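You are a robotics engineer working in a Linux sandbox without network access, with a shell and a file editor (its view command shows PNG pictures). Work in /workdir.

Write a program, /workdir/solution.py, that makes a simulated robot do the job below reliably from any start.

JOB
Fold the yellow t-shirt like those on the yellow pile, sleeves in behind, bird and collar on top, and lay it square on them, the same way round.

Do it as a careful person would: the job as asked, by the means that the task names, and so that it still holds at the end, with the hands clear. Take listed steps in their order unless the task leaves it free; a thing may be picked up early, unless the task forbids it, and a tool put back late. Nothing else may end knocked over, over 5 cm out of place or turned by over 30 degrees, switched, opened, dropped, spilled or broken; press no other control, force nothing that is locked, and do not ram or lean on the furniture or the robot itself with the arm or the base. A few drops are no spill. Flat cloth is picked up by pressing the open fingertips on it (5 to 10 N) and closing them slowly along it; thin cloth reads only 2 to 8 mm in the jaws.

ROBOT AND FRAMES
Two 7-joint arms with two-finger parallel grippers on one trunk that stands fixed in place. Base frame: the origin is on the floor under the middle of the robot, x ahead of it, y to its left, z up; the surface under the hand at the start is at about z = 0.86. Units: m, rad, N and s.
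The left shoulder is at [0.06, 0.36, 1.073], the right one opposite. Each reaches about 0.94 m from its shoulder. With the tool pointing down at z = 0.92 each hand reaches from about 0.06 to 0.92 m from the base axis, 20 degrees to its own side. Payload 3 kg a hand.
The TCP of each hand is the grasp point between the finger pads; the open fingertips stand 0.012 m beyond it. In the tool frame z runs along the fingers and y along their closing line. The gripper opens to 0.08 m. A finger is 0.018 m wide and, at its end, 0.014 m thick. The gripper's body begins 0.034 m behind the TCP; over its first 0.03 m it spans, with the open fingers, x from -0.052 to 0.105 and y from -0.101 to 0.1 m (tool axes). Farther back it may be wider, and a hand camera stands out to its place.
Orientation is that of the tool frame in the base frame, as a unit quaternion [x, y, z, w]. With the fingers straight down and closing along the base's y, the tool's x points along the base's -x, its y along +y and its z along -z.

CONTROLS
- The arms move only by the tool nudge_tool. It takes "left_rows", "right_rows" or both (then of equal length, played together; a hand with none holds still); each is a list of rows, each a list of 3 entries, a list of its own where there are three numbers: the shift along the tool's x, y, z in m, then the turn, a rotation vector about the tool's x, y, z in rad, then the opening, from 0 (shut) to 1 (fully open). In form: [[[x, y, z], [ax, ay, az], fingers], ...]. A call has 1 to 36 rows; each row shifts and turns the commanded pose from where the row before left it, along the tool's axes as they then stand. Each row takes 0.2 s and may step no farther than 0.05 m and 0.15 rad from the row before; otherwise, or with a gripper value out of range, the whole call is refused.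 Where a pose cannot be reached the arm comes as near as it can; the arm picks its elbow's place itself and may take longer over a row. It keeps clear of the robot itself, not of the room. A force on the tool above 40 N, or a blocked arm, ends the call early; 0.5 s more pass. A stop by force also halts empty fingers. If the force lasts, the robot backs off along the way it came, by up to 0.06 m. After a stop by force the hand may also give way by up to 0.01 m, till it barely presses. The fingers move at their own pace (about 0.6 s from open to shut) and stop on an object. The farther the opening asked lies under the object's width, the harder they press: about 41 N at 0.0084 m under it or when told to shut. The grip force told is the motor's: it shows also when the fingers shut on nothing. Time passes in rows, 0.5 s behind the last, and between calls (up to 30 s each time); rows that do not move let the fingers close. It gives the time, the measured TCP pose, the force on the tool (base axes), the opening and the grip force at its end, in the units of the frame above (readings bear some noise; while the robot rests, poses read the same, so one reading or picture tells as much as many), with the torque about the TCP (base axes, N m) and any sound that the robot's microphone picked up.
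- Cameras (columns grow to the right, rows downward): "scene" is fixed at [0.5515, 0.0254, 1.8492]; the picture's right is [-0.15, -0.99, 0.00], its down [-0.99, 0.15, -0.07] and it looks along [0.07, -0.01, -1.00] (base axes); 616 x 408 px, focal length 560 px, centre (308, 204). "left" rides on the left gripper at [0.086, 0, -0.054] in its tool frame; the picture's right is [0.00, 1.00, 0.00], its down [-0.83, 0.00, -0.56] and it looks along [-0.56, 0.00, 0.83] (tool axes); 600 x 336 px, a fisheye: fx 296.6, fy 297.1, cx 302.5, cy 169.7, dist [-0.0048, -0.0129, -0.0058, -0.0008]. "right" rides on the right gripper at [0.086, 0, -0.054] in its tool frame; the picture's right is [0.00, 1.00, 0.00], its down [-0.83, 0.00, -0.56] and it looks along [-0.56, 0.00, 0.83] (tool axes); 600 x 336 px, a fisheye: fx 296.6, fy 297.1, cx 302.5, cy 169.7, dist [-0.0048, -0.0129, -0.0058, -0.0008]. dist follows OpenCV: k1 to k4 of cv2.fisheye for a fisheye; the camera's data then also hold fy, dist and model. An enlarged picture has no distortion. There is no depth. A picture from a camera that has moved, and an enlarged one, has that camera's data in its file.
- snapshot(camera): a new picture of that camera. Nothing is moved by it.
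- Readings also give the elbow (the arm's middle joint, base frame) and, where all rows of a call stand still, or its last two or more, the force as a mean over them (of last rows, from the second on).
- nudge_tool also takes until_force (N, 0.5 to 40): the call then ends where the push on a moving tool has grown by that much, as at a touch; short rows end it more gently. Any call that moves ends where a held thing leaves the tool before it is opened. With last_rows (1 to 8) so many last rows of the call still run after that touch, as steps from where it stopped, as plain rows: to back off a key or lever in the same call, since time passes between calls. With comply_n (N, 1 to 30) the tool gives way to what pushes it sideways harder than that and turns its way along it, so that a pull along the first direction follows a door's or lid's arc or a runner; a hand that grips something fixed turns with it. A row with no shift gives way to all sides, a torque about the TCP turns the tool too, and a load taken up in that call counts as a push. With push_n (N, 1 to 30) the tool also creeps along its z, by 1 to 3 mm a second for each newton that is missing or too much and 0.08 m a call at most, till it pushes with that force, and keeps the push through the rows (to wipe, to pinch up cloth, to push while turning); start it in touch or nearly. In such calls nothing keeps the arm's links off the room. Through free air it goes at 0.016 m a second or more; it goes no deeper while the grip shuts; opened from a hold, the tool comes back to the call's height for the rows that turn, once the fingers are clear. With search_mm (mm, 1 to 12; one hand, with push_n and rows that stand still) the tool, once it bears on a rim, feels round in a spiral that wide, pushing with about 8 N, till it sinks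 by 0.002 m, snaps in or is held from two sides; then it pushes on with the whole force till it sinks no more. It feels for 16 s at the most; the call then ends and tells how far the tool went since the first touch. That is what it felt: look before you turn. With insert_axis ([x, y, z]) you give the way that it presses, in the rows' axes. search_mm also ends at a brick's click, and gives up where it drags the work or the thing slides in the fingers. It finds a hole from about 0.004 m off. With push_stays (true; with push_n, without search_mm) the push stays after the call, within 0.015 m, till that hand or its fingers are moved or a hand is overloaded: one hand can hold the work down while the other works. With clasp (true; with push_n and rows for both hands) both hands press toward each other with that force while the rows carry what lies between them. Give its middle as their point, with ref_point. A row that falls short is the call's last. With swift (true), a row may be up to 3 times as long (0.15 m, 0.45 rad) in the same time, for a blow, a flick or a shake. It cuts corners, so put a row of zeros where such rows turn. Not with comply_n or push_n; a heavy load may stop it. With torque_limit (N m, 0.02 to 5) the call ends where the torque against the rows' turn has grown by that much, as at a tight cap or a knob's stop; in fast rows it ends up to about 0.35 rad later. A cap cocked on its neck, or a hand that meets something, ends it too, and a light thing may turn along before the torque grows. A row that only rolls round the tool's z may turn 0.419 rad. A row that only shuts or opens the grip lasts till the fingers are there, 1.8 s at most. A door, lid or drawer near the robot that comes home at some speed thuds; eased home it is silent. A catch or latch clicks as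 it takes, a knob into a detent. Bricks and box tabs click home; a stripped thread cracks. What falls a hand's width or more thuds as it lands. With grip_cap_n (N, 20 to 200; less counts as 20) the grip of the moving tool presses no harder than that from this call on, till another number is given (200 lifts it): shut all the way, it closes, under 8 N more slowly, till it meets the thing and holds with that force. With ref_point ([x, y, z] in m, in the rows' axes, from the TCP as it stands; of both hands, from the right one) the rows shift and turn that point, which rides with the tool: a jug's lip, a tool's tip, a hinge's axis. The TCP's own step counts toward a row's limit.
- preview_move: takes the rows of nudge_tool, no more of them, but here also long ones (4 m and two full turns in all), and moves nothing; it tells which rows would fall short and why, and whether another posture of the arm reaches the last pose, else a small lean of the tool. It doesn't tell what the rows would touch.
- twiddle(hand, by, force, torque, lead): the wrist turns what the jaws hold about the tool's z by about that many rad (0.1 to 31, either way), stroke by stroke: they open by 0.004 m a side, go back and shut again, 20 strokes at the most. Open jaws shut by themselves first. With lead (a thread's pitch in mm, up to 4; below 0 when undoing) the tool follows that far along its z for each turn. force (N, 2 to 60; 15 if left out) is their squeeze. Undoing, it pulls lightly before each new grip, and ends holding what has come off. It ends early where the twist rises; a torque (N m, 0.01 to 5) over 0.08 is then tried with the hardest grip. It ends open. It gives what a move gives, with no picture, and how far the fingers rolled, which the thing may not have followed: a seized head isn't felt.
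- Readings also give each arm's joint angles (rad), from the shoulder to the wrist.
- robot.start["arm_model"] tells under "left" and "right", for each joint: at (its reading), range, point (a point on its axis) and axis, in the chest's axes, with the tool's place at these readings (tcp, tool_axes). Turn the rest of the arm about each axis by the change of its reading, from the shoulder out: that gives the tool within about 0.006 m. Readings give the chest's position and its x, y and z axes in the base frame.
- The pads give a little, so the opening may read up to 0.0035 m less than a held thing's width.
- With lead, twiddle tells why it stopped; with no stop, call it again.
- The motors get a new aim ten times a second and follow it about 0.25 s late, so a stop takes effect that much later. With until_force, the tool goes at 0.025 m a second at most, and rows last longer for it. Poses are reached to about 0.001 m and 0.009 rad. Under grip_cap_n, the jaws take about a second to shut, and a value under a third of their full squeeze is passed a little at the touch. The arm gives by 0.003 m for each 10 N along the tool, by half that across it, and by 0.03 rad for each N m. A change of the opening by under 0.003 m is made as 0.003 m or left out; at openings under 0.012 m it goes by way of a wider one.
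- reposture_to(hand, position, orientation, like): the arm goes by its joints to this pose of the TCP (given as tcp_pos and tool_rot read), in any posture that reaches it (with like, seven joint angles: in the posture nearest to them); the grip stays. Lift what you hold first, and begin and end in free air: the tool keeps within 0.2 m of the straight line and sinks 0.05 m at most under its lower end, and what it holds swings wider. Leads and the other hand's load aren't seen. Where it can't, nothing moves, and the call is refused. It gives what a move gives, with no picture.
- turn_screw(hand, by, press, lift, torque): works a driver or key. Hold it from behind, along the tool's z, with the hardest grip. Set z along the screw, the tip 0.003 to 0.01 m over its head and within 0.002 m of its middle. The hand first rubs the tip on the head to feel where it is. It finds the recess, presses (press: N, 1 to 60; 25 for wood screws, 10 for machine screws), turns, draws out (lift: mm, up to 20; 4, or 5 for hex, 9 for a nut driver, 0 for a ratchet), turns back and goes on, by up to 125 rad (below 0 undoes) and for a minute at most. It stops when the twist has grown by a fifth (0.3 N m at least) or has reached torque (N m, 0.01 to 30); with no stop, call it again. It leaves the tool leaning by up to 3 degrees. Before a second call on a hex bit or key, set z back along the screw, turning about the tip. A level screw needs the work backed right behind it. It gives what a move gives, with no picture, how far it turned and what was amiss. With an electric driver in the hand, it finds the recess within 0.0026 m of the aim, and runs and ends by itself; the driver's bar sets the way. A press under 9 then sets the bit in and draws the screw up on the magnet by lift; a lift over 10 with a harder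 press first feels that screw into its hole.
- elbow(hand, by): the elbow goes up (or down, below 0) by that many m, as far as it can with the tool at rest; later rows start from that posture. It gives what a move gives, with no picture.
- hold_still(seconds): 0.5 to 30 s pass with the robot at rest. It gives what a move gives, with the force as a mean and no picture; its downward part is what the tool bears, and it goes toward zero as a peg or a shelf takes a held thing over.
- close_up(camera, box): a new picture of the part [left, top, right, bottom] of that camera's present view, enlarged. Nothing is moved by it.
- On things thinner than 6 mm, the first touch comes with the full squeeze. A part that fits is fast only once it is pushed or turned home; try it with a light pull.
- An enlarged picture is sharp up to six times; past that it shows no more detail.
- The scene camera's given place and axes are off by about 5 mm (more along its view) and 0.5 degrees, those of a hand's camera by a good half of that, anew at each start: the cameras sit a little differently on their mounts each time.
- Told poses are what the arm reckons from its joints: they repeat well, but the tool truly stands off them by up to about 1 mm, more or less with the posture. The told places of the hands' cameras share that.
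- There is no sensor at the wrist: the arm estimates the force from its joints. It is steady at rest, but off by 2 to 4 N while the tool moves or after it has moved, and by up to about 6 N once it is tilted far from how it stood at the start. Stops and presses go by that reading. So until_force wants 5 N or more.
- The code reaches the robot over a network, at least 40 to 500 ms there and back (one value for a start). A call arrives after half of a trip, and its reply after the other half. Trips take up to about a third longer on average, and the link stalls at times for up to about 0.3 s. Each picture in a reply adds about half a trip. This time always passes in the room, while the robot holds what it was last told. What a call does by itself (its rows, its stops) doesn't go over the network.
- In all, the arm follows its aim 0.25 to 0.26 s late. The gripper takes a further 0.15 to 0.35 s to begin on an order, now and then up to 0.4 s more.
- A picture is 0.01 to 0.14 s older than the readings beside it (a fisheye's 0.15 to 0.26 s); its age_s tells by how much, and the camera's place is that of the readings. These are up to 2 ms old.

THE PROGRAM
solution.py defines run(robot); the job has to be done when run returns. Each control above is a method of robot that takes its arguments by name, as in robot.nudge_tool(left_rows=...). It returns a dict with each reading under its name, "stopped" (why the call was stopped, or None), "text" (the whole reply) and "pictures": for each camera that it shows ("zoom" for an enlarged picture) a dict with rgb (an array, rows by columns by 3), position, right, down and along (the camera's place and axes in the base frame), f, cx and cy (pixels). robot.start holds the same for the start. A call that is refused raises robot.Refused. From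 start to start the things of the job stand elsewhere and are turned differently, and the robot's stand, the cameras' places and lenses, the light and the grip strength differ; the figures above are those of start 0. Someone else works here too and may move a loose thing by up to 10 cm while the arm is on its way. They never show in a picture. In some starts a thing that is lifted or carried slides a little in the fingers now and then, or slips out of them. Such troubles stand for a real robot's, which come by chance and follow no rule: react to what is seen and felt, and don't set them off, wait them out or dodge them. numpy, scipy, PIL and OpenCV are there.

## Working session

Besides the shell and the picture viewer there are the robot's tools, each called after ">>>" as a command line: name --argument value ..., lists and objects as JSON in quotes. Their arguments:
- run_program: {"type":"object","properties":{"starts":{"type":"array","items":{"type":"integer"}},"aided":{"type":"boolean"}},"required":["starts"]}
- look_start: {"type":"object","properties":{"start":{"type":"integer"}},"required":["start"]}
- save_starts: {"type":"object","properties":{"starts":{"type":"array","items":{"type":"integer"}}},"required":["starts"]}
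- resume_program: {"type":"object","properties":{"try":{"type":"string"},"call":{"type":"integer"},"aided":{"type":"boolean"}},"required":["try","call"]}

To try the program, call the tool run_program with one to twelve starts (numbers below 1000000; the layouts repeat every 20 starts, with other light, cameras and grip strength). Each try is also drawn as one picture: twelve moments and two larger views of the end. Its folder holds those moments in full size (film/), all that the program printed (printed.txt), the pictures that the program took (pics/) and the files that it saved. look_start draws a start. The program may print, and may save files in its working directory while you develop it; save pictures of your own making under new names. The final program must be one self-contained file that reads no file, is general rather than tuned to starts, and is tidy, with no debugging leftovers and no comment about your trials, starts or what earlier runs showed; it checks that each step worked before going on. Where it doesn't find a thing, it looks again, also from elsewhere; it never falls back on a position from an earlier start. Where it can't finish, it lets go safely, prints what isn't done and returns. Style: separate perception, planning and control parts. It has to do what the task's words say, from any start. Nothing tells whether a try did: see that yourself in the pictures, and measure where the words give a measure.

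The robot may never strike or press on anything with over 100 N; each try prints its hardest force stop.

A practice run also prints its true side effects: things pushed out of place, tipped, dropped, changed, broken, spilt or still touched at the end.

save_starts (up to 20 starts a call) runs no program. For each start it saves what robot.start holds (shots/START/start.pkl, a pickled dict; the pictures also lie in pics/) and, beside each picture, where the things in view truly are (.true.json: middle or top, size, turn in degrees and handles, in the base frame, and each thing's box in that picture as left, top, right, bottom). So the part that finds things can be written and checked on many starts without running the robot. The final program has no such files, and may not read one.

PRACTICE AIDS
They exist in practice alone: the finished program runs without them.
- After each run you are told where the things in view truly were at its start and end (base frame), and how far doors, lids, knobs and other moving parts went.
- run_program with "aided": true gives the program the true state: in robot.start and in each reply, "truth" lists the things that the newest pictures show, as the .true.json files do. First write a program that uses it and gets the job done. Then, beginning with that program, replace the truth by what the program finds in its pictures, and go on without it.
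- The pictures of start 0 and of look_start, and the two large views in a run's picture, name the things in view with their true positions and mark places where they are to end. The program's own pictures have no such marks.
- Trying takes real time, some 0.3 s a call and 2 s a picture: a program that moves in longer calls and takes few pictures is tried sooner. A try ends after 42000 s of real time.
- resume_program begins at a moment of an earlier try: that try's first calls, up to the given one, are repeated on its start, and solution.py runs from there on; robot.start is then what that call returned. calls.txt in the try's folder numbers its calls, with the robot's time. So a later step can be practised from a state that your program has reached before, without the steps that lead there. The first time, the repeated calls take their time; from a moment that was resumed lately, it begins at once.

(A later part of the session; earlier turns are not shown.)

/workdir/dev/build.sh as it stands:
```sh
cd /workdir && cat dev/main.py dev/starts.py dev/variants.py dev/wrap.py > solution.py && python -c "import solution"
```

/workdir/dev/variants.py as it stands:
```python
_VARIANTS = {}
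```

>>> run_program --starts '[201,202,203,206,208,209,211,212,213,214,217,218]'

```text
start 201: the program ran to its end; ended at 245 s after 145 calls; force stops 0; side effects: none; picture: runs/027_start201/film.png
truly, at the start (base frame, m): yellow t-shirt middle [0.635, -0.18, 0.862], its own corners (two of the hem, then the upper outer ends) [[0.819, -0.313, 0.862], [0.816, -0.043, 0.865], [0.545, 0.028, 0.863], [0.55, -0.39, 0.863]], the middle of its top edge [0.474, -0.182, 0.862], 100% lying open; folded yellow t-shirt middle [0.591, 0.331, 0.898], turned -85.0 degrees; folded yellow t-shirt middle [0.6, 0.338, 0.878], turned -88.0 degrees; shirt pile board middle [0.6, 0.337, 0.881], turned -86.0 degrees; blunt pencil middle [0.851, 0.35, 0.864], turned -84.0 degrees; blunt pencil middle [0.851, 0.39, 0.864], turned -87.0 degrees; blunt pencil middle [0.851, 0.43, 0.864], turned -90.0 degrees; separated paint bottle middle [0.88, 0.25, 0.908], turned 90.0 degrees
truly, at the end (base frame, m): yellow t-shirt middle [0.58, 0.337, 0.92], its own corners (two of the hem, then the upper outer ends) [[0.65, 0.414, 0.918], [0.663, 0.294, 0.918], [0.616, 0.338, 0.913], [0.628, 0.327, 0.915]], the middle of its top edge [0.666, 0.347, 0.91], 28% lying open; folded yellow t-shirt middle [0.591, 0.331, 0.898], turned -85.0 degrees; folded yellow t-shirt middle [0.6, 0.338, 0.878], turned -88.0 degrees; shirt pile board middle [0.6, 0.337, 0.881], turned -86.0 degrees; blunt pencil middle [0.851, 0.35, 0.864], turned -84.0 degrees; separated paint bottle middle [0.88, 0.25, 0.908], turned 90.0 degrees; blunt pencil middle [0.851, 0.39, 0.864], turned -87.0 degrees; blunt pencil middle [0.851, 0.43, 0.864], turned -90.0 degrees
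truly, parts that move: painting bench top far left drawer slides from 0 (shut) to 601 (open) mm: 0 at the start, 0 to 0 on the way, 0 at the end; paint shaker switch turns from 0 (shut) to 36 (open) degrees: -0 at the start, -0 to -0 on the way, -0 at the end; ultrasonic run key slides from 0 (shut) to 4 (open) mm: -0 at the start, -0 to -0 on the way, -0 at the end; paint shaker cup turns from 0 (shut) to 360 (open) degrees: -0 at the start, -0 to -0 on the way, -0 at the end; shavings drawer slides from 0 (shut) to 78 (open) mm: 0 at the start, 0 to 0 on the way, 0 at the end
Done: the shirt lies folded on the pile.

start 202: the program ran to its end; ended at 258 s after 147 calls; force stops 0; side effects: none; picture: runs/027_start202/film.png
truly, at the start (base frame, m): yellow t-shirt middle [0.642, -0.18, 0.862], its own corners (two of the hem, then the upper outer ends) [[0.462, -0.042, 0.862], [0.458, -0.312, 0.865], [0.727, -0.391, 0.863], [0.733, 0.028, 0.863]], the middle of its top edge [0.803, -0.183, 0.862], 100% lying open; folded yellow t-shirt middle [0.588, 0.3, 0.898], turned -66.0 degrees; folded yellow t-shirt middle [0.593, 0.312, 0.878], turned -69.0 degrees; shirt pile board middle [0.595, 0.308, 0.881], turned -67.0 degrees; separated paint bottle middle [0.88, 0.25, 0.908], turned 90.0 degrees; separated paint bottle middle [0.88, 0.18, 0.908], turned 90.0 degrees; blunt pencil middle [0.851, 0.35, 0.864], turned -84.0 degrees; blunt pencil middle [0.851, 0.39, 0.864], turned -87.0 degrees; blunt pencil middle [0.851, 0.43, 0.864], turned -90.0 degrees
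truly, at the end (base frame, m): yellow t-shirt middle [0.582, 0.299, 0.92], its own corners (two of the hem, then the upper outer ends) [[0.637, 0.376, 0.918], [0.668, 0.307, 0.919], [0.626, 0.328, 0.917], [0.616, 0.303, 0.913]], the middle of its top edge [0.659, 0.331, 0.917], 29% lying open; folded yellow t-shirt middle [0.588, 0.3, 0.898], turned -66.0 degrees; folded yellow t-shirt middle [0.593, 0.312, 0.878], turned -69.0 degrees; shirt pile board middle [0.595, 0.308, 0.881], turned -67.0 degrees; separated paint bottle middle [0.88, 0.25, 0.908], turned 90.0 degrees; blunt pencil middle [0.851, 0.35, 0.864], turned -84.0 degrees; blunt pencil middle [0.851, 0.39, 0.864], turned -87.0 degrees
truly, parts that move: paint shaker switch turns from 0 (shut) to 36 (open) degrees: -0 at the start, -0 to -0 on the way, -0 at the end; ultrasonic run key slides from 0 (shut) to 4 (open) mm: -0 at the start, -0 to -0 on the way, -0 at the end; paint shaker cup turns from 0 (shut) to 360 (open) degrees: -0 at the start, -0 to -0 on the way, -0 at the end; painting bench top left drawer slides from 0 (shut) to 601 (open) mm: 0 at the start, 0 to 0 on the way, 0 at the end; painting bench bottom left drawer slides from 0 (shut) to 601 (open) mm: 0 at the start, 0 to 0 on the way, 0 at the end; painting bench top far left drawer slides from 0 (shut) to 601 (open) mm: 0 at the start, 0 to 0 on the way, 0 at the end; painting bench bottom far left drawer slides from 0 (shut) to 601 (open) mm: 0 at the start, 0 to 0 on the way, 0 at the end; shavings drawer slides from 0 (shut) to 78 (open) mm: 0 at the start, 0 to 0 on the way, 0 at the end
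Done: the shirt lies folded on the pile.

start 203: the program ran to its end; ended at 264 s after 147 calls; force stops 0; side effects: none; picture: runs/027_start203/film.png
truly, at the start (base frame, m): yellow t-shirt middle [0.642, -0.18, 0.862], its own corners (two of the hem, then the upper outer ends) [[0.452, -0.056, 0.862], [0.469, -0.325, 0.865], [0.743, -0.383, 0.863], [0.717, 0.034, 0.863]], the middle of its top edge [0.803, -0.17, 0.862], 100% lying open; folded yellow t-shirt middle [0.591, 0.313, 0.898], turned -102.0 degrees; folded yellow t-shirt middle [0.599, 0.307, 0.878], turned -104.0 degrees; shirt pile board middle [0.602, 0.316, 0.881], turned -103.0 degrees; separated paint bottle middle [0.88, 0.25, 0.908], turned 90.0 degrees; blunt pencil middle [0.851, 0.35, 0.864], turned -84.0 degrees; separated paint bottle middle [0.88, 0.18, 0.908], turned 90.0 degrees; blunt pencil middle [0.851, 0.39, 0.864], turned -87.0 degrees; blunt pencil middle [0.851, 0.43, 0.864], turned -90.0 degrees
truly, at the end (base frame, m): yellow t-shirt middle [0.581, 0.317, 0.92], its own corners (two of the hem, then the upper outer ends) [[0.677, 0.35, 0.92], [0.654, 0.271, 0.92], [0.622, 0.322, 0.925], [0.619, 0.28, 0.921]], the middle of its top edge [0.666, 0.295, 0.923], 28% lying open; folded yellow t-shirt middle [0.591, 0.313, 0.898], turned -102.0 degrees; folded yellow t-shirt middle [0.599, 0.307, 0.878], turned -104.0 degrees; shirt pile board middle [0.602, 0.316, 0.881], turned -103.0 degrees; separated paint bottle middle [0.88, 0.25, 0.908], turned 90.0 degrees; blunt pencil middle [0.851, 0.35, 0.864], turned -84.0 degrees; blunt pencil middle [0.851, 0.39, 0.864], turned -87.0 degrees
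truly, parts that move: paint shaker switch turns from 0 (shut) to 36 (open) degrees: -0 at the start, -0 to -0 on the way, -0 at the end; ultrasonic run key slides from 0 (shut) to 4 (open) mm: -0 at the start, -0 to -0 on the way, -0 at the end; paint shaker cup turns from 0 (shut) to 360 (open) degrees: -0 at the start, -0 to -0 on the way, -0 at the end; painting bench top left drawer slides from 0 (shut) to 601 (open) mm: 0 at the start, 0 to 0 on the way, 0 at the end; painting bench bottom left drawer slides from 0 (shut) to 601 (open) mm: 0 at the start, 0 to 0 on the way, 0 at the end; painting bench top far left drawer slides from 0 (shut) to 601 (open) mm: 0 at the start, 0 to 0 on the way, 0 at the end; painting bench bottom far left drawer slides from 0 (shut) to 601 (open) mm: 0 at the start, 0 to 0 on the way, 0 at the end; shavings drawer slides from 0 (shut) to 78 (open) mm: 0 at the start, 0 to 0 on the way, 0 at the end
Done: the shirt lies folded on the pile.

start 206: the program ran to its end; ended at 250 s after 145 calls; force stops 0; side effects: none; picture: runs/027_start206/film.png
truly, at the start (base frame, m): yellow t-shirt middle [0.635, -0.179, 0.862], its own corners (two of the hem, then the upper outer ends) [[0.802, -0.333, 0.862], [0.831, -0.065, 0.865], [0.57, 0.038, 0.863], [0.525, -0.378, 0.863]], the middle of its top edge [0.475, -0.162, 0.862], 100% lying open; folded yellow t-shirt middle [0.578, 0.256, 0.898], turned -98.0 degrees; folded yellow t-shirt middle [0.586, 0.251, 0.878], turned -101.0 degrees; shirt pile board middle [0.589, 0.259, 0.881], turned -100.0 degrees
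truly, at the end (base frame, m): yellow t-shirt middle [0.568, 0.258, 0.92], its own corners (two of the hem, then the upper outer ends) [[0.646, 0.29, 0.915], [0.638, 0.236, 0.918], [0.619, 0.278, 0.922], [0.609, 0.221, 0.925]], the middle of its top edge [0.657, 0.232, 0.91], 30% lying open; folded yellow t-shirt middle [0.578, 0.256, 0.898], turned -98.0 degrees; folded yellow t-shirt middle [0.586, 0.251, 0.878], turned -101.0 degrees; shirt pile board middle [0.589, 0.259, 0.881], turned -100.0 degrees; separated paint bottle middle [0.88, 0.25, 0.908], turned 90.0 degrees; separated paint bottle middle [0.88, 0.18, 0.908], turned 90.0 degrees
truly, parts that move: paint shaker switch turns from 0 (shut) to 36 (open) degrees: -0 at the start, -0 to -0 on the way, -0 at the end; ultrasonic run key slides from 0 (shut) to 4 (open) mm: -0 at the start, -0 to -0 on the way, -0 at the end; paint shaker cup turns from 0 (shut) to 360 (open) degrees: -0 at the start, -0 to -0 on the way, -0 at the end; painting bench top far left drawer slides from 0 (shut) to 601 (open) mm: 0 at the start, 0 to 0 on the way, 0 at the end; shavings drawer slides from 0 (shut) to 78 (open) mm: 0 at the start, 0 to 0 on the way, 0 at the end; painting bench bottom far left drawer slides from 0 (shut) to 601 (open) mm: 0 at the start, 0 to 0 on the way, 0 at the end
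Done: the shirt lies folded on the pile.

start 208: the program ran to its end; ended at 231 s after 145 calls; force stops 0; side effects: none; picture: runs/027_start208/film.png
truly, at the start (base frame, m): yellow t-shirt middle [0.635, -0.179, 0.862], its own corners (two of the hem, then the upper outer ends) [[0.793, -0.342, 0.862], [0.837, -0.076, 0.865], [0.583, 0.041, 0.863], [0.514, -0.371, 0.863]], the middle of its top edge [0.476, -0.153, 0.862], 100% lying open; folded yellow t-shirt middle [0.598, 0.319, 0.898], turned -80.0 degrees; folded yellow t-shirt middle [0.607, 0.33, 0.878], turned -83.0 degrees; shirt pile board middle [0.608, 0.326, 0.881], turned -81.0 degrees; separated paint bottle middle [0.88, 0.25, 0.908], turned 90.0 degrees; blunt pencil middle [0.851, 0.35, 0.864], turned -84.0 degrees; separated paint bottle middle [0.88, 0.18, 0.908], turned 90.0 degrees; blunt pencil middle [0.851, 0.39, 0.864], turned -87.0 degrees; blunt pencil middle [0.851, 0.43, 0.864], turned -90.0 degrees
truly, at the end (base frame, m): yellow t-shirt middle [0.592, 0.319, 0.92], its own corners (two of the hem, then the upper outer ends) [[0.66, 0.365, 0.918], [0.671, 0.272, 0.916], [0.63, 0.334, 0.914], [0.641, 0.303, 0.918]], the middle of its top edge [0.682, 0.334, 0.91], 30% lying open; folded yellow t-shirt middle [0.598, 0.32, 0.898], turned -80.0 degrees; folded yellow t-shirt middle [0.607, 0.33, 0.878], turned -83.0 degrees; shirt pile board middle [0.608, 0.326, 0.881], turned -81.0 degrees; separated paint bottle middle [0.88, 0.25, 0.908], turned 90.0 degrees; blunt pencil middle [0.851, 0.35, 0.864], turned -84.0 degrees; blunt pencil middle [0.851, 0.39, 0.864], turned -87.0 degrees; blunt pencil middle [0.851, 0.43, 0.864], turned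 -90.0 degrees; separated paint bottle middle [0.88, 0.18, 0.908], turned 90.0 degrees
truly, parts that move: paint shaker switch turns from 0 (shut) to 36 (open) degrees: -0 at the start, -0 to -0 on the way, -0 at the end; ultrasonic run key slides from 0 (shut) to 4 (open) mm: -0 at the start, -0 to -0 on the way, -0 at the end; paint shaker cup turns from 0 (shut) to 360 (open) degrees: -0 at the start, -0 to -0 on the way, -0 at the end; shavings drawer slides from 0 (shut) to 78 (open) mm: 0 at the start, 0 to 0 on the way, 0 at the end
Done: the shirt lies folded on the pile.

start 209: the program ran to its end; ended at 238 s after 147 calls; force stops 0; side effects: none; picture: runs/027_start209/film.png
truly, at the start (base frame, m): yellow t-shirt middle [0.642, -0.18, 0.862], its own corners (two of the hem, then the upper outer ends) [[0.481, -0.021, 0.862], [0.443, -0.287, 0.865], [0.699, -0.4, 0.863], [0.759, 0.014, 0.863]], the middle of its top edge [0.802, -0.203, 0.862], 100% lying open; folded yellow t-shirt middle [0.563, 0.301, 0.898], turned -89.0 degrees; folded yellow t-shirt middle [0.571, 0.304, 0.878], turned -91.0 degrees; shirt pile board middle [0.573, 0.306, 0.881], turned -90.0 degrees; airbrush colour cup middle [0.88, 0.01, 0.876], turned 90.0 degrees; airbrush colour cup middle [0.88, 0.07, 0.876], turned 90.0 degrees; ultrasonic run key middle [0.971, -0.042, 0.89], slid to -0.0 (shut 0.0, open 0.004)
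truly, at the end (base frame, m): yellow t-shirt middle [0.554, 0.303, 0.92], its own corners (two of the hem, then the upper outer ends) [[0.63, 0.343, 0.914], [0.637, 0.264, 0.916], [0.581, 0.341, 0.922], [0.607, 0.283, 0.921]], the middle of its top edge [0.643, 0.299, 0.915], 28% lying open; folded yellow t-shirt middle [0.563, 0.301, 0.898], turned -89.0 degrees; folded yellow t-shirt middle [0.571, 0.304, 0.878], turned -91.0 degrees; shirt pile board middle [0.573, 0.306, 0.881], turned -90.0 degrees
truly, parts that move: ultrasonic run key slides from 0 (shut) to 4 (open) mm: -0 at the start, -0 to -0 on the way, -0 at the end; paint shaker switch turns from 0 (shut) to 36 (open) degrees: -0 at the start, -0 to -0 on the way, -0 at the end; paint shaker cup turns from 0 (shut) to 360 (open) degrees: -0 at the start, -0 to -0 on the way, -0 at the end; painting bench top far left drawer slides from 0 (shut) to 601 (open) mm: 0 at the start, 0 to 0 on the way, 0 at the end; shavings drawer slides from 0 (shut) to 78 (open) mm: 0 at the start, 0 to 0 on the way, 0 at the end; painting bench bottom far left drawer slides from 0 (shut) to 601 (open) mm: 0 at the start, 0 to 0 on the way, 0 at the end
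Done: the shirt lies folded on the pile.

start 211: the program ran to its end; ended at 237 s after 146 calls; force stops 0; side effects: none; picture: runs/027_start211/film.png
truly, at the start (base frame, m): yellow t-shirt middle [0.635, -0.18, 0.862], its own corners (two of the hem, then the upper outer ends) [[0.815, -0.318, 0.862], [0.819, -0.048, 0.865], [0.551, 0.031, 0.863], [0.544, -0.388, 0.863]], the middle of its top edge [0.474, -0.177, 0.862], 100% lying open; folded yellow t-shirt middle [0.546, 0.288, 0.898], turned -80.0 degrees; folded yellow t-shirt middle [0.555, 0.298, 0.878], turned -83.0 degrees; shirt pile board middle [0.556, 0.294, 0.881], turned -81.0 degrees; separated paint bottle middle [0.88, 0.25, 0.908], turned 90.0 degrees; separated paint bottle middle [0.88, 0.18, 0.908], turned 90.0 degrees; blunt pencil middle [0.851, 0.35, 0.864], turned -84.0 degrees; blunt pencil middle [0.851, 0.39, 0.864], turned -87.0 degrees; blunt pencil middle [0.851, 0.43, 0.864], turned -90.0 degrees
truly, at the end (base frame, m): yellow t-shirt middle [0.536, 0.287, 0.919], its own corners (two of the hem, then the upper outer ends) [[0.604, 0.359, 0.916], [0.63, 0.255, 0.92], [0.583, 0.291, 0.914], [0.576, 0.283, 0.922]], the middle of its top edge [0.624, 0.299, 0.913], 31% lying open; folded yellow t-shirt middle [0.547, 0.287, 0.898], turned -80.0 degrees; folded yellow t-shirt middle [0.555, 0.298, 0.878], turned -83.0 degrees; shirt pile board middle [0.556, 0.294, 0.881], turned -81.0 degrees
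truly, parts that move: ultrasonic run key slides from 0 (shut) to 4 (open) mm: -0 at the start, -0 to -0 on the way, -0 at the end; paint shaker switch turns from 0 (shut) to 36 (open) degrees: -0 at the start, -0 to -0 on the way, -0 at the end; paint shaker cup turns from 0 (shut) to 360 (open) degrees: -0 at the start, -0 to -0 on the way, -0 at the end; painting bench top far left drawer slides from 0 (shut) to 601 (open) mm: 0 at the start, 0 to 0 on the way, 0 at the end; painting bench bottom far left drawer slides from 0 (shut) to 601 (open) mm: 0 at the start, 0 to 0 on the way, 0 at the end
Done: the shirt lies folded on the pile.

start 212: the program ran to its end; ended at 319 s after 147 calls; force stops 0; side effects: none; picture: runs/027_start212/film.png
truly, at the start (base frame, m): yellow t-shirt middle [0.635, -0.18, 0.862], its own corners (two of the hem, then the upper outer ends) [[0.835, -0.287, 0.862], [0.795, -0.02, 0.865], [0.517, 0.014, 0.863], [0.579, -0.4, 0.863]], the middle of its top edge [0.476, -0.204, 0.862], 100% lying open; folded yellow t-shirt middle [0.582, 0.321, 0.898], turned -82.0 degrees; folded yellow t-shirt middle [0.591, 0.33, 0.878], turned -84.0 degrees; shirt pile board middle [0.592, 0.327, 0.881], turned -83.0 degrees
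truly, at the end (base frame, m): yellow t-shirt middle [0.577, 0.325, 0.92], its own corners (two of the hem, then the upper outer ends) [[0.644, 0.387, 0.917], [0.659, 0.299, 0.92], [0.619, 0.316, 0.917], [0.639, 0.336, 0.914]], the middle of its top edge [0.663, 0.326, 0.91], 29% lying open; folded yellow t-shirt middle [0.583, 0.322, 0.898], turned -82.0 degrees; folded yellow t-shirt middle [0.592, 0.331, 0.878], turned -84.0 degrees; shirt pile board middle [0.592, 0.327, 0.881], turned -83.0 degrees; blunt pencil middle [0.851, 0.35, 0.864], turned -84.0 degrees; separated paint bottle middle [0.88, 0.25, 0.908], turned 90.0 degrees; blunt pencil middle [0.851, 0.39, 0.864], turned -87.0 degrees
truly, parts that move: ultrasonic run key slides from 0 (shut) to 4 (open) mm: -0 at the start, -0 to -0 on the way, -0 at the end; paint shaker switch turns from 0 (shut) to 36 (open) degrees: -0 at the start, -0 to -0 on the way, -0 at the end; paint shaker cup turns from 0 (shut) to 360 (open) degrees: -0 at the start, -0 to -0 on the way, -0 at the end; painting bench top far left drawer slides from 0 (shut) to 601 (open) mm: 0 at the start, 0 to 0 on the way, 0 at the end; shavings drawer slides from 0 (shut) to 78 (open) mm: 0 at the start, 0 to 0 on the way, 0 at the end; painting bench bottom far left drawer slides from 0 (shut) to 601 (open) mm: 0 at the start, 0 to 0 on the way, 0 at the end
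Done: the shirt lies folded on the pile.

start 213: the program ran to its end; ended at 243 s after 146 calls; force stops 0; side effects: none; picture: runs/027_start213/film.png
truly, at the start (base frame, m): yellow t-shirt middle [0.635, -0.18, 0.862], its own corners (two of the hem, then the upper outer ends) [[0.824, -0.306, 0.862], [0.81, -0.037, 0.865], [0.537, 0.024, 0.863], [0.558, -0.393, 0.863]], the middle of its top edge [0.474, -0.188, 0.862], 100% lying open; folded yellow t-shirt middle [0.607, 0.28, 0.898], turned -86.0 degrees; folded yellow t-shirt middle [0.617, 0.286, 0.878], turned -89.0 degrees; shirt pile board middle [0.617, 0.286, 0.881], turned -87.0 degrees
truly, at the end (base frame, m): yellow t-shirt middle [0.599, 0.284, 0.919], its own corners (two of the hem, then the upper outer ends) [[0.672, 0.342, 0.915], [0.677, 0.239, 0.916], [0.634, 0.296, 0.914], [0.657, 0.276, 0.914]], the middle of its top edge [0.688, 0.282, 0.91], 30% lying open; folded yellow t-shirt middle [0.608, 0.28, 0.898], turned -86.0 degrees; folded yellow t-shirt middle [0.617, 0.286, 0.878], turned -89.0 degrees; shirt pile board middle [0.618, 0.286, 0.881], turned -87.0 degrees; separated paint bottle middle [0.88, 0.25, 0.908], turned 90.0 degrees; separated paint bottle middle [0.88, 0.18, 0.908], turned 90.0 degrees; blunt pencil middle [0.851, 0.35, 0.864], turned -84.0 degrees; blunt pencil middle [0.851, 0.39, 0.864], turned -87.0 degrees
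truly, parts that move: paint shaker switch turns from 0 (shut) to 36 (open) degrees: -0 at the start, -0 to -0 on the way, -0 at the end; painting bench top left drawer slides from 0 (shut) to 601 (open) mm: 0 at the start, 0 to 0 on the way, 0 at the end; ultrasonic run key slides from 0 (shut) to 4 (open) mm: -0 at the start, -0 to -0 on the way, -0 at the end; painting bench bottom left drawer slides from 0 (shut) to 601 (open) mm: 0 at the start, 0 to 0 on the way, 0 at the end; paint shaker cup turns from 0 (shut) to 360 (open) degrees: -0 at the start, -0 to -0 on the way, -0 at the end; shavings drawer slides from 0 (shut) to 78 (open) mm: 0 at the start, 0 to 0 on the way, 0 at the end
Done: the shirt lies folded on the pile.

start 214: the program ran to its end; ended at 284 s after 146 calls; force stops 0; side effects: none; picture: runs/027_start214/film.png
truly, at the start (base frame, m): yellow t-shirt middle [0.635, -0.18, 0.862], its own corners (two of the hem, then the upper outer ends) [[0.809, -0.325, 0.862], [0.825, -0.056, 0.865], [0.56, 0.035, 0.863], [0.535, -0.383, 0.863]], the middle of its top edge [0.474, -0.17, 0.862], 100% lying open; folded yellow t-shirt middle [0.582, 0.302, 0.898], turned -99.0 degrees; folded yellow t-shirt middle [0.59, 0.296, 0.878], turned -102.0 degrees; shirt pile board middle [0.593, 0.305, 0.881], turned -100.0 degrees; airbrush colour cup middle [0.88, 0.01, 0.876], turned 90.0 degrees; painting bench top left drawer middle [0.777, -0.219, 0.73], slid to 0.0 (shut 0.0, open 0.601)
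truly, at the end (base frame, m): yellow t-shirt middle [0.573, 0.306, 0.921], its own corners (two of the hem, then the upper outer ends) [[0.647, 0.328, 0.925], [0.645, 0.249, 0.916], [0.611, 0.307, 0.913], [0.609, 0.281, 0.923]], the middle of its top edge [0.659, 0.287, 0.91], 28% lying open; folded yellow t-shirt middle [0.582, 0.302, 0.898], turned -99.0 degrees; folded yellow t-shirt middle [0.59, 0.296, 0.878], turned -102.0 degrees; shirt pile board middle [0.593, 0.305, 0.881], turned -100.0 degrees; separated paint bottle middle [0.88, 0.25, 0.908], turned 90.0 degrees; blunt pencil middle [0.851, 0.35, 0.864], turned -84.0 degrees
truly, parts that move: painting bench top left drawer slides from 0 (shut) to 601 (open) mm: 0 at the start, 0 to 0 on the way, 0 at the end; paint shaker switch turns from 0 (shut) to 36 (open) degrees: -0 at the start, -0 to -0 on the way, -0 at the end; ultrasonic run key slides from 0 (shut) to 4 (open) mm: -0 at the start, -0 to -0 on the way, -0 at the end; painting bench top far left drawer slides from 0 (shut) to 601 (open) mm: 0 at the start, 0 to 0 on the way, 0 at the end; shavings drawer slides from 0 (shut) to 78 (open) mm: 0 at the start, 0 to 0 on the way, 0 at the end; painting bench bottom far left drawer slides from 0 (shut) to 601 (open) mm: 0 at the start, 0 to 0 on the way, 0 at the end
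Done: the shirt lies folded on the pile.

start 217: the program ran to its end; ended at 240 s after 149 calls; force stops 0; side effects: none; picture: runs/027_start217/film.png
truly, at the start (base frame, m): yellow t-shirt middle [0.635, -0.181, 0.862], its own corners (two of the hem, then the upper outer ends) [[0.839, -0.28, 0.862], [0.789, -0.015, 0.865], [0.51, 0.009, 0.863], [0.587, -0.402, 0.863]], the middle of its top edge [0.477, -0.21, 0.862], 100% lying open; folded yellow t-shirt middle [0.597, 0.293, 0.898], turned -82.0 degrees; folded yellow t-shirt middle [0.606, 0.303, 0.878], turned -84.0 degrees; shirt pile board middle [0.606, 0.3, 0.881], turned -83.0 degrees; separated paint bottle middle [0.88, 0.25, 0.908], turned 90.0 degrees; blunt pencil middle [0.851, 0.35, 0.864], turned -84.0 degrees; separated paint bottle middle [0.88, 0.18, 0.908], turned 90.0 degrees; blunt pencil middle [0.851, 0.39, 0.864], turned -87.0 degrees; blunt pencil middle [0.851, 0.43, 0.864], turned -90.0 degrees; airbrush colour cup middle [0.88, 0.01, 0.876], turned 90.0 degrees
truly, at the end (base frame, m): yellow t-shirt middle [0.589, 0.3, 0.919], its own corners (two of the hem, then the upper outer ends) [[0.648, 0.37, 0.915], [0.667, 0.276, 0.916], [0.625, 0.33, 0.913], [0.65, 0.297, 0.916]], the middle of its top edge [0.679, 0.312, 0.91], 31% lying open; folded yellow t-shirt middle [0.597, 0.293, 0.898], turned -82.0 degrees; folded yellow t-shirt middle [0.606, 0.303, 0.878], turned -84.0 degrees; shirt pile board middle [0.606, 0.3, 0.881], turned -83.0 degrees; separated paint bottle middle [0.88, 0.25, 0.908], turned 90.0 degrees; blunt pencil middle [0.851, 0.35, 0.864], turned -84.0 degrees; separated paint bottle middle [0.88, 0.18, 0.908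], turned 90.0 degrees; blunt pencil middle [0.851, 0.39, 0.864], turned -87.0 degrees
truly, parts that move: paint shaker switch turns from 0 (shut) to 36 (open) degrees: -0 at the start, -0 to -0 on the way, -0 at the end; ultrasonic run key slides from 0 (shut) to 4 (open) mm: -0 at the start, -0 to -0 on the way, -0 at the end; paint shaker cup turns from 0 (shut) to 360 (open) degrees: -0 at the start, -0 to -0 on the way, -0 at the end; painting bench top far left drawer slides from 0 (shut) to 601 (open) mm: 0 at the start, 0 to 0 on the way, 0 at the end; shavings drawer slides from 0 (shut) to 78 (open) mm: 0 at the start, 0 to 0 on the way, 0 at the end
Done: the shirt lies folded on the pile.

start 218: the program ran to its end; ended at 241 s after 146 calls; force stops 0; side effects: none; picture: runs/027_start218/film.png
truly, at the start (base frame, m): yellow t-shirt middle [0.635, -0.18, 0.862], its own corners (two of the hem, then the upper outer ends) [[0.804, -0.331, 0.862], [0.829, -0.063, 0.865], [0.567, 0.037, 0.863], [0.528, -0.38, 0.863]], the middle of its top edge [0.475, -0.165, 0.862], 100% lying open; folded yellow t-shirt middle [0.577, 0.3, 0.898], turned -76.0 degrees; folded yellow t-shirt middle [0.585, 0.312, 0.878], turned -78.0 degrees; shirt pile board middle [0.586, 0.307, 0.881], turned -77.0 degrees; airbrush colour cup middle [0.88, 0.01, 0.876], turned 90.0 degrees; airbrush colour cup middle [0.88, 0.07, 0.876], turned 90.0 degrees
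truly, at the end (base frame, m): yellow t-shirt middle [0.57, 0.305, 0.92], its own corners (two of the hem, then the upper outer ends) [[0.631, 0.382, 0.917], [0.655, 0.276, 0.919], [0.608, 0.308, 0.914], [0.632, 0.313, 0.914]], the middle of its top edge [0.657, 0.313, 0.914], 29% lying open; folded yellow t-shirt middle [0.577, 0.3, 0.898], turned -76.0 degrees; folded yellow t-shirt middle [0.585, 0.312, 0.878], turned -78.0 degrees; shirt pile board middle [0.586, 0.307, 0.881], turned -77.0 degrees; separated paint bottle middle [0.88, 0.25, 0.908], turned 90.0 degrees; blunt pencil middle [0.851, 0.35, 0.864], turned -84.0 degrees
truly, parts that move: ultrasonic run key slides from 0 (shut) to 4 (open) mm: -0 at the start, -0 to -0 on the way, -0 at the end; paint shaker switch turns from 0 (shut) to 36 (open) degrees: -0 at the start, -0 to -0 on the way, -0 at the end; paint shaker cup turns from 0 (shut) to 360 (open) degrees: -0 at the start, -0 to -0 on the way, -0 at the end; painting bench top far left drawer slides from 0 (shut) to 601 (open) mm: 0 at the start, 0 to 0 on the way, 0 at the end; shavings drawer slides from 0 (shut) to 78 (open) mm: 0 at the start, 0 to 0 on the way, 0 at the end; painting bench bottom far left drawer slides from 0 (shut) to 601 (open) mm: 0 at the start, 0 to 0 on the way, 0 at the end
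Done: the shirt lies folded on the pile.
```

```bash
cd /workdir; python dev/square.py 027; python dev/collar.py 027; python dev/ends.py 027
```

```text
            len  wid fill side 2-98  widths fold..collar turn | strip hem..shoulder
027 201  T  181  175   82    9   14  149  147  159  172    6 |  154  152  149  144  144
027 202  A  185  168   85    7   15  144  149  157  168   -2 |  143  143  141  140  142
027 203  A  181  168   84    9   12  144  148  157  165    0 |  148  147  144  144  143
027 206  T  181  167   86    7   11  149  147  158  166   -3 |  149  152  150  144  139
027 208  T  181  169   86    9   12  150  151  156  169    0 |  149  150  153  151  149
027 209  A  183  166   85    8   12  143  143  154  164    4 |  145  144  141  140  142
027 211  T  188  181   85    7   17  164  162  171  179   -2 |  160  159  159  156  152
027 212  T  182  173   83    9   13  146  147  158  170    5 |  147  148  149  146  145
027 213  T  184  182   81   11   14  146  152  162  176    1 |  148  147  149  144  143
027 214  T  179  157   90    3   11  153  149  153  156    1 |  154  156  154  151  149
027 217  T  187  176   83    9   14  144  150  162  175    4 |  149  147  143  139  141
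027 218  T  183  175   84    9   12  149  153  159  172    4 |  153  149  147  144  146
mean     A  183  167   85    8   13  144  146  156  165    1 |  145  145  142  141  142
mean     T  183  173   84    8   13  150  151  160  170    2 |  151  151  150  147  145
pile        174  162   89    2   10  145  155  160  161    0
           neck  ds  gap bird | fold l r  mid l r  top l r | centres
027 201  T    9   -5   89    0   77  -71   88  -72   99  -75    3    8   12
027 202  A   -3   -3   89   -4   73  -69   77  -79   81  -87    2   -1   -3
027 203  A   -2   -3   86   -2   74  -71   79  -77   88  -80    1    1    4
027 206  T  -11    5   87   -6   78  -72   76  -80   82  -84    3   -2   -1
027 208  T    1    0   86    2   77  -72   79  -74   85  -84    2    2    0
027 209  A   -2   -1   88   -1   72  -71   79  -73   89  -76    1    3    7
027 211  T   -2   -6   89    1   85  -81   85  -84   87  -91    2    1   -2
027 212  T   -6    0   88   -5   73  -70   84  -73   96  -75    2    5   10
027 213  T   -5    3   87   -3   77  -69   84  -76   95  -85    4    4    5
027 214  T   -1   -3   85   -1   81  -71   79  -72   83  -73    5    4    5
027 217  T    7   -1   88    3   77  -68   88  -73   99  -77    5    7   11
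027 218  T   -4    1   81   -3   78  -70   86  -73   99  -74    4    7   13
mean     A   -2   -3   88   -2   73  -70   78  -77   86  -81    1    1    2  sd neck 0.5
mean     T   -1   -1   87   -2   78  -72   83  -75   92  -80    3    4    6  sd neck 5.8
```

View /tmp/m.png

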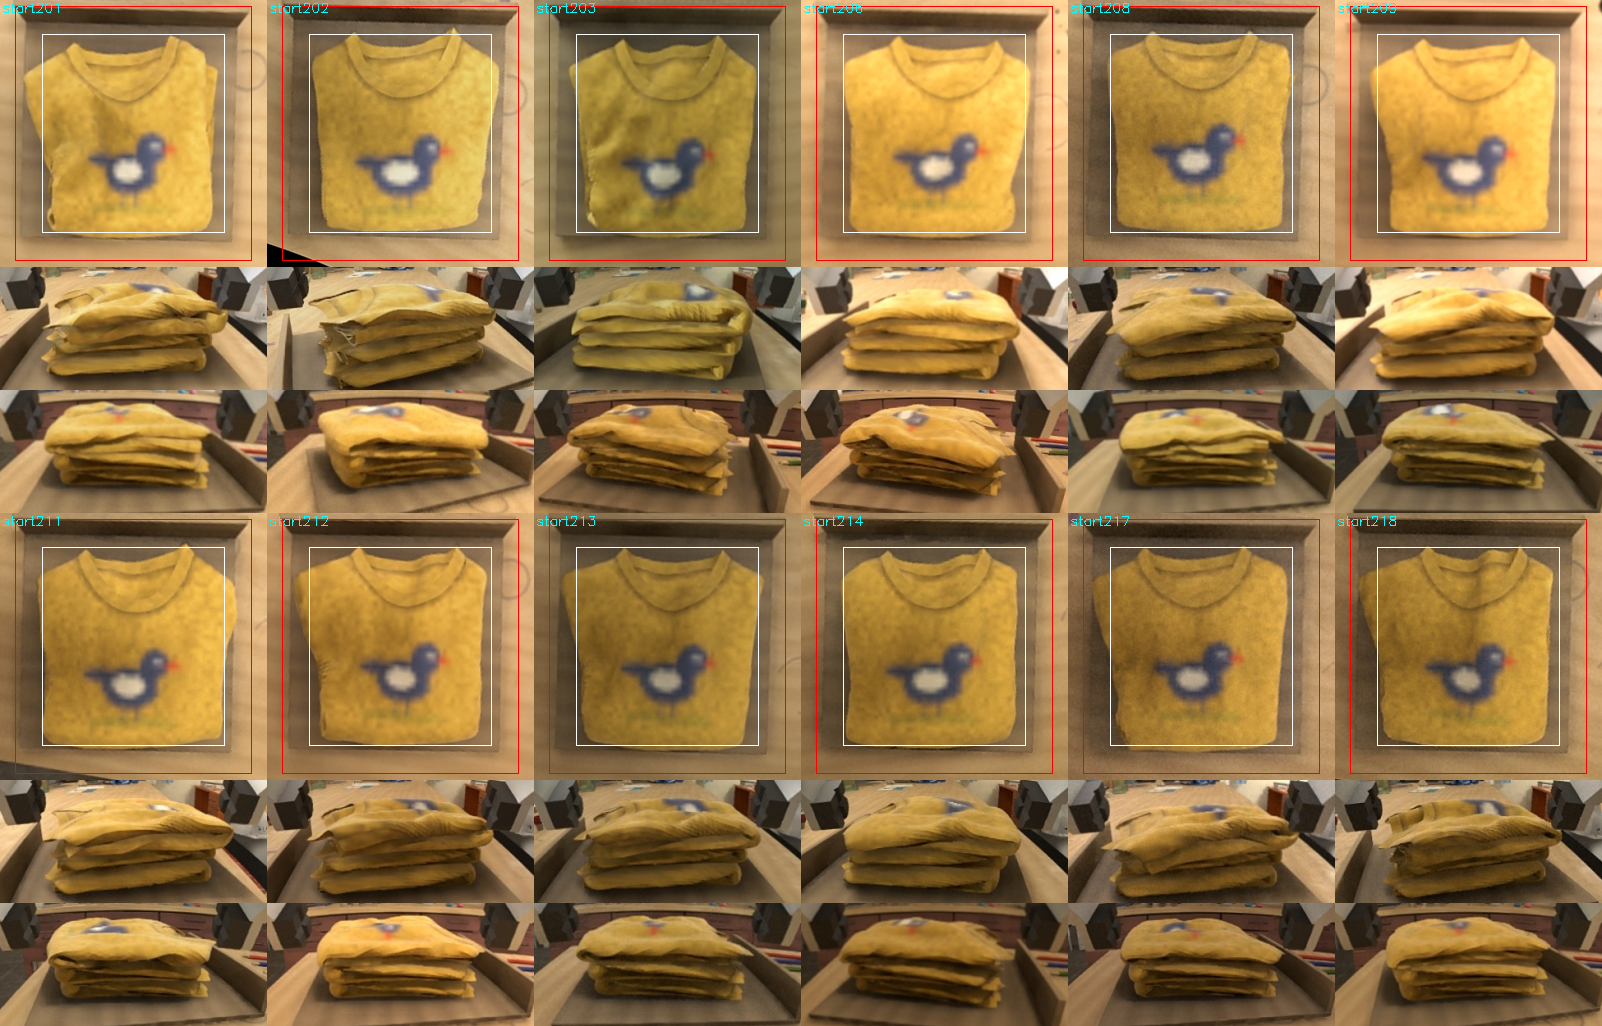

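```bash
cd /workdir && grep -n "HEM_IN, TOP_IN\|TOP_IN =\|HEM_IN =\|SLACK, TOE_IN" dev/main_v*.py runs/02[2-7]_start*1/solution.py runs/016_start121/solution.py runs/01[2-5]*/solution.py | awk -F: '{print $1, $3}' | cut -c1-100 | awk '{k=substr($1,1,11) $2 $3 $4 $5 $6; if(!(k in s)){s[k]=1; print}}'; python dev/summ.py 027 | grep -E "^start| end |strip"; python dev/square.py 016 022 | grep -E "mean|pile"
```

```text
dev/main_v3.py HEM_IN, TOP_IN = 0.003, 0.010   # of a side crease from the pile's edge; it rolls out
dev/main_v3.py SLACK, TOE_IN = 0.018, 0.27     # of the hands while the halved strip hangs, to keep 
dev/main_v4.py HEM_IN, TOP_IN = 0.002, 0.008   # of a side crease from the pile's edge; it rolls out
dev/main_v4.py SLACK, TOE_IN = 0.024, 0.2      # of the hands while the halved strip hangs, which ke
dev/main_v5.py HEM_IN, TOP_IN = 0.005, 0.008   # of a side crease from the pile's edge; it rolls out
dev/main_v5.py SLACK, TOE_IN = 0.024, 0.2      # of the hands while the halved strip hangs, which ke
dev/main_v6.py HEM_IN, TOP_IN = 0.004, 0.008   # of a side crease from the pile's edge; it rolls out
dev/main_v6.py SLACK, TOE_IN = 0.024, 0.2      # of the hands while the halved strip hangs, which ke
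runs/022_start1001/solution.py HEM_IN, TOP_IN = 0.002, 0.008   # of a side crease from the pile's ed
runs/022_start1001/solution.py SLACK, TOE_IN = 0.024, 0.2      # of the hands while the halved strip
runs/023_start141/solution.py HEM_IN, TOP_IN = 0.005, 0.008   # of a side crease from the pile's edg
runs/023_start141/solution.py SLACK, TOE_IN = 0.024, 0.2      # of the hands while the halved strip 
runs/025_start161/solution.py HEM_IN, TOP_IN = 0.005, 0.008   # of a side crease from the pile's edg
runs/025_start161/solution.py SLACK, TOE_IN = 0.024, 0.2      # of the hands while the halved strip 
runs/026_start181/solution.py HEM_IN, TOP_IN = 0.004, 0.008   # of a side crease from the pile's edg
runs/026_start181/solution.py SLACK, TOE_IN = 0.024, 0.2      # of the hands while the halved strip 
runs/027_start201/solution.py HEM_IN, TOP_IN = 0.004, 0.008   # of a side crease from the pile's edg
runs/027_start201/solution.py SLACK, TOE_IN = 0.024, 0.2      # of the hands while the halved strip 
runs/016_start121/solution.py HEM_IN, TOP_IN = 0.002, 0.008   # of a side crease from the pile's edg
runs/016_start121/solution.py SLACK, TOE_IN = 0.024, 0.2      # of the hands while the halved strip 
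runs/014_start80/solution.py HEM_IN, TOP_IN = 0.009, 0.011   # of a side crease from the pile's edge
runs/015_start101/solution.py HEM_IN, TOP_IN = 0.003, 0.010   # of a side crease from the pile's edg
runs/015_start101/solution.py SLACK, TOE_IN = 0.018, 0.27     # of the hands while the halved strip 
start201 top 0.9048 1 None  pb0.0010 
   [[77 77 74 72 74] [77 75 75 72 70]] strip 0.3423 0.1476 z0.000 m0.00 m0.00 P4.9/7.0 pb0.0026 pb0.0039 
   end [] 0.1744, width=0.1554) [-0.0934 -0.0749] [0.0873 0.097 ] [-0.0277 -0.0005] rims [-0.0805  0.0968] sides [0. 0. 0. 0.] top0.000
start202 top 0.9054 2 None  pb0.0008 
   [[74 72 69 68 70] [69 71 72 72 72]] strip 0.3414 0.1408 z0.000 m0.00 m0.00 P6.9/5.3 pb0.0025 pb0.0024 
   end [] 0.1771, width=0.1532) [-0.088  -0.0851] [0.0928 0.0811] [-0.0318 -0.0033] rims [-0.0907  0.0851] sides [0. 0. 0. 0.] top0.000
start203 top 0.9060 3 None  pb0.0013 
   [[68 69 68 68 69] [80 78 76 76 74]] strip 0.3442 0.1441 z0.000 m0.00 m0.00 P6.6/5.9 pb0.0013 pb0.0076 
   end [] 0.1727, width=0.1513) [-0.0927 -0.0811] [0.0859 0.0844] [-0.0329 -0.003 ] rims [-0.0843  0.0883] sides [0. 0. 0. 0.] top0.000
start206 top 0.9036 6 None  pb0.0005 
   [[81 82 79 76 73] [68 70 71 68 66]] strip 0.3400 0.1475 z0.000 m0.00 m0.00 P6.7/5.3 pb0.0013 pb0.0038 
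   end [] 0.1758, width=0.1544) [-0.0928 -0.0855] [0.0887 0.0804] [-0.025  -0.0075] rims [-0.0904  0.0837] sides [0. 0. 0. 0.] top0.000
start208 top 0.9043 8 None  pb0.0017 
   [[76 77 78 77 78] [73 73 75 74 71]] strip 0.3414 0.1498 z0.000 m0.00 m0.00 P6.7/6.7 pb0.0035 pb0.0062 
   end [] 0.1759, width=0.1541) [-0.0898 -0.0838] [0.0901 0.0835] [-0.0206  0.0008] rims [-0.0847  0.0881] sides [0. 0. 0. 0.] top0.000
start209 top 0.9038 9 None  pb0.0017 
   [[75 73 71 69 71] [70 71 70 71 71]] strip 0.3428 0.1413 z0.000 m0.00 m0.00 SLIP P5.5/7.0 pb0.0011 pb0.0046 
   end [] 0.1747, width=0.1505) [-0.0928 -0.0777] [0.0863 0.0878] [-0.0292 -0.0019] rims [-0.0803  0.0892] sides [0. 0. 0. 0.] top0.000
start211 top 0.9041 11 None  pb0.0015 
   [[83 83 81 79 79] [77 76 78 77 73]] strip 0.3442 0.1573 z0.000 m0.00 m0.00 P6.8/6.5 pb0.0026 pb0.0041 
   end [] 0.1786, width=0.1669) [-0.0931 -0.0927] [0.091  0.0864] [-0.0314  0.0005] rims [-0.0936  0.0886] sides [0. 0. 0. 0.] top0.000
start212 top 0.9046 12 None  pb0.0011 
   [[74 76 76 74 74] [73 72 73 72 71]] strip 0.3426 0.1462 z0.000 m0.01 m0.00 P6.5/7.0 pb0.0028 pb0.0036 
   end [] 0.1746, width=0.1537) [-0.0902 -0.0763] [0.0885 0.0947] [-0.0245 -0.0053] rims [-0.0791  0.0948] sides [0. 0. 0. 0.] top0.000
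start213 top 0.9054 13 None  pb0.0008 
   [[77 76 75 73 72] [71 71 74 71 71]] strip 0.3407 0.1458 z0.000 m0.01 m0.00 SLIP P6.3/5.2 pb0.0020 pb0.0065 
   end [] 0.1741, width=0.1587) [-0.0928 -0.0835] [0.0863 0.0961] [-0.0258 -0.0023] rims [-0.0835  0.0953] sides [0. 0. 0. 0.] top0.000
start214 top 0.9064 14 None  pb0.0036 
   [[79 81 79 78 78] [75 75 75 73 71]] strip 0.3410 0.1528 z0.000 m0.00 m0.00 P6.6/6.2 pb0.0029 pb0.0047 
   end [] 0.1710, width=0.1496) [-0.0926 -0.074 ] [0.0851 0.0809] [-0.0267 -0.0024] rims [-0.0794  0.0835] sides [0. 0. 0. 0.] top0.000
start217 top 0.9046 17 None  pb0.0016 
   [[75 75 71 69 71] [74 72 72 70 70]] strip 0.3413 0.1426 z0.000 m0.03 m0.00 SLIP P6.0/5.0 pb0.0024 pb0.0042 
   end [] 0.1784, width=0.1571) [-0.0927 -0.0771] [0.0904 0.0968] [-0.0226  0.0019] rims [-0.0796  0.0991] sides [0. 0. 0. 0.] top0.000
start218 top 0.9050 18 None  pb0.0010 
   [[76 75 73 71 75] [77 74 74 73 71]] strip 0.3422 0.1461 z0.000 m0.00 m0.00 SLIP P6.6/6.9 pb0.0034 pb0.0055 
   end [] 0.1751, width=0.1570) [-0.0909 -0.0752] [0.0882 0.0982] [-0.0258 -0.0034] rims [-0.0785  0.0985] sides [0. 0. 0. 0.] top0.000
mean     A  183  165   86    5   13  149  152  158  164    3 |  155  153  150  147  142
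mean     T  185  167   87    4   14  155  155  160  166    1 |  160  159  156  152  149
pile        175  162   89    2   11  145  155  161  161    0
mean     A  183  166   87    5   12  150  152  158  164    1 |  157  155  151  147  144
mean     T  184  165   86    6   12  146  149  157  164   -1 |  144  145  144  140  138
pile        175  162   89    2   11  146  156  161  161    0
```

```bash
cd /workdir && cp dev/main.py dev/main_v7.py && sed -i 's/^HEM_IN, TOP_IN = 0.004, 0.008/HEM_IN, TOP_IN = 0.003, 0.011/' dev/main.py && grep -n "^HEM_IN" dev/main.py && python dev/replay.py dev/main.py 022_start1039 | tail -2; sh dev/build.sh && echo built
```

```text
363:HEM_IN, TOP_IN = 0.003, 0.011   # of a side crease from the pile's edge; it rolls outward while the shirt hangs
Done: the shirt lies folded on the pile.
calls 65
built
```

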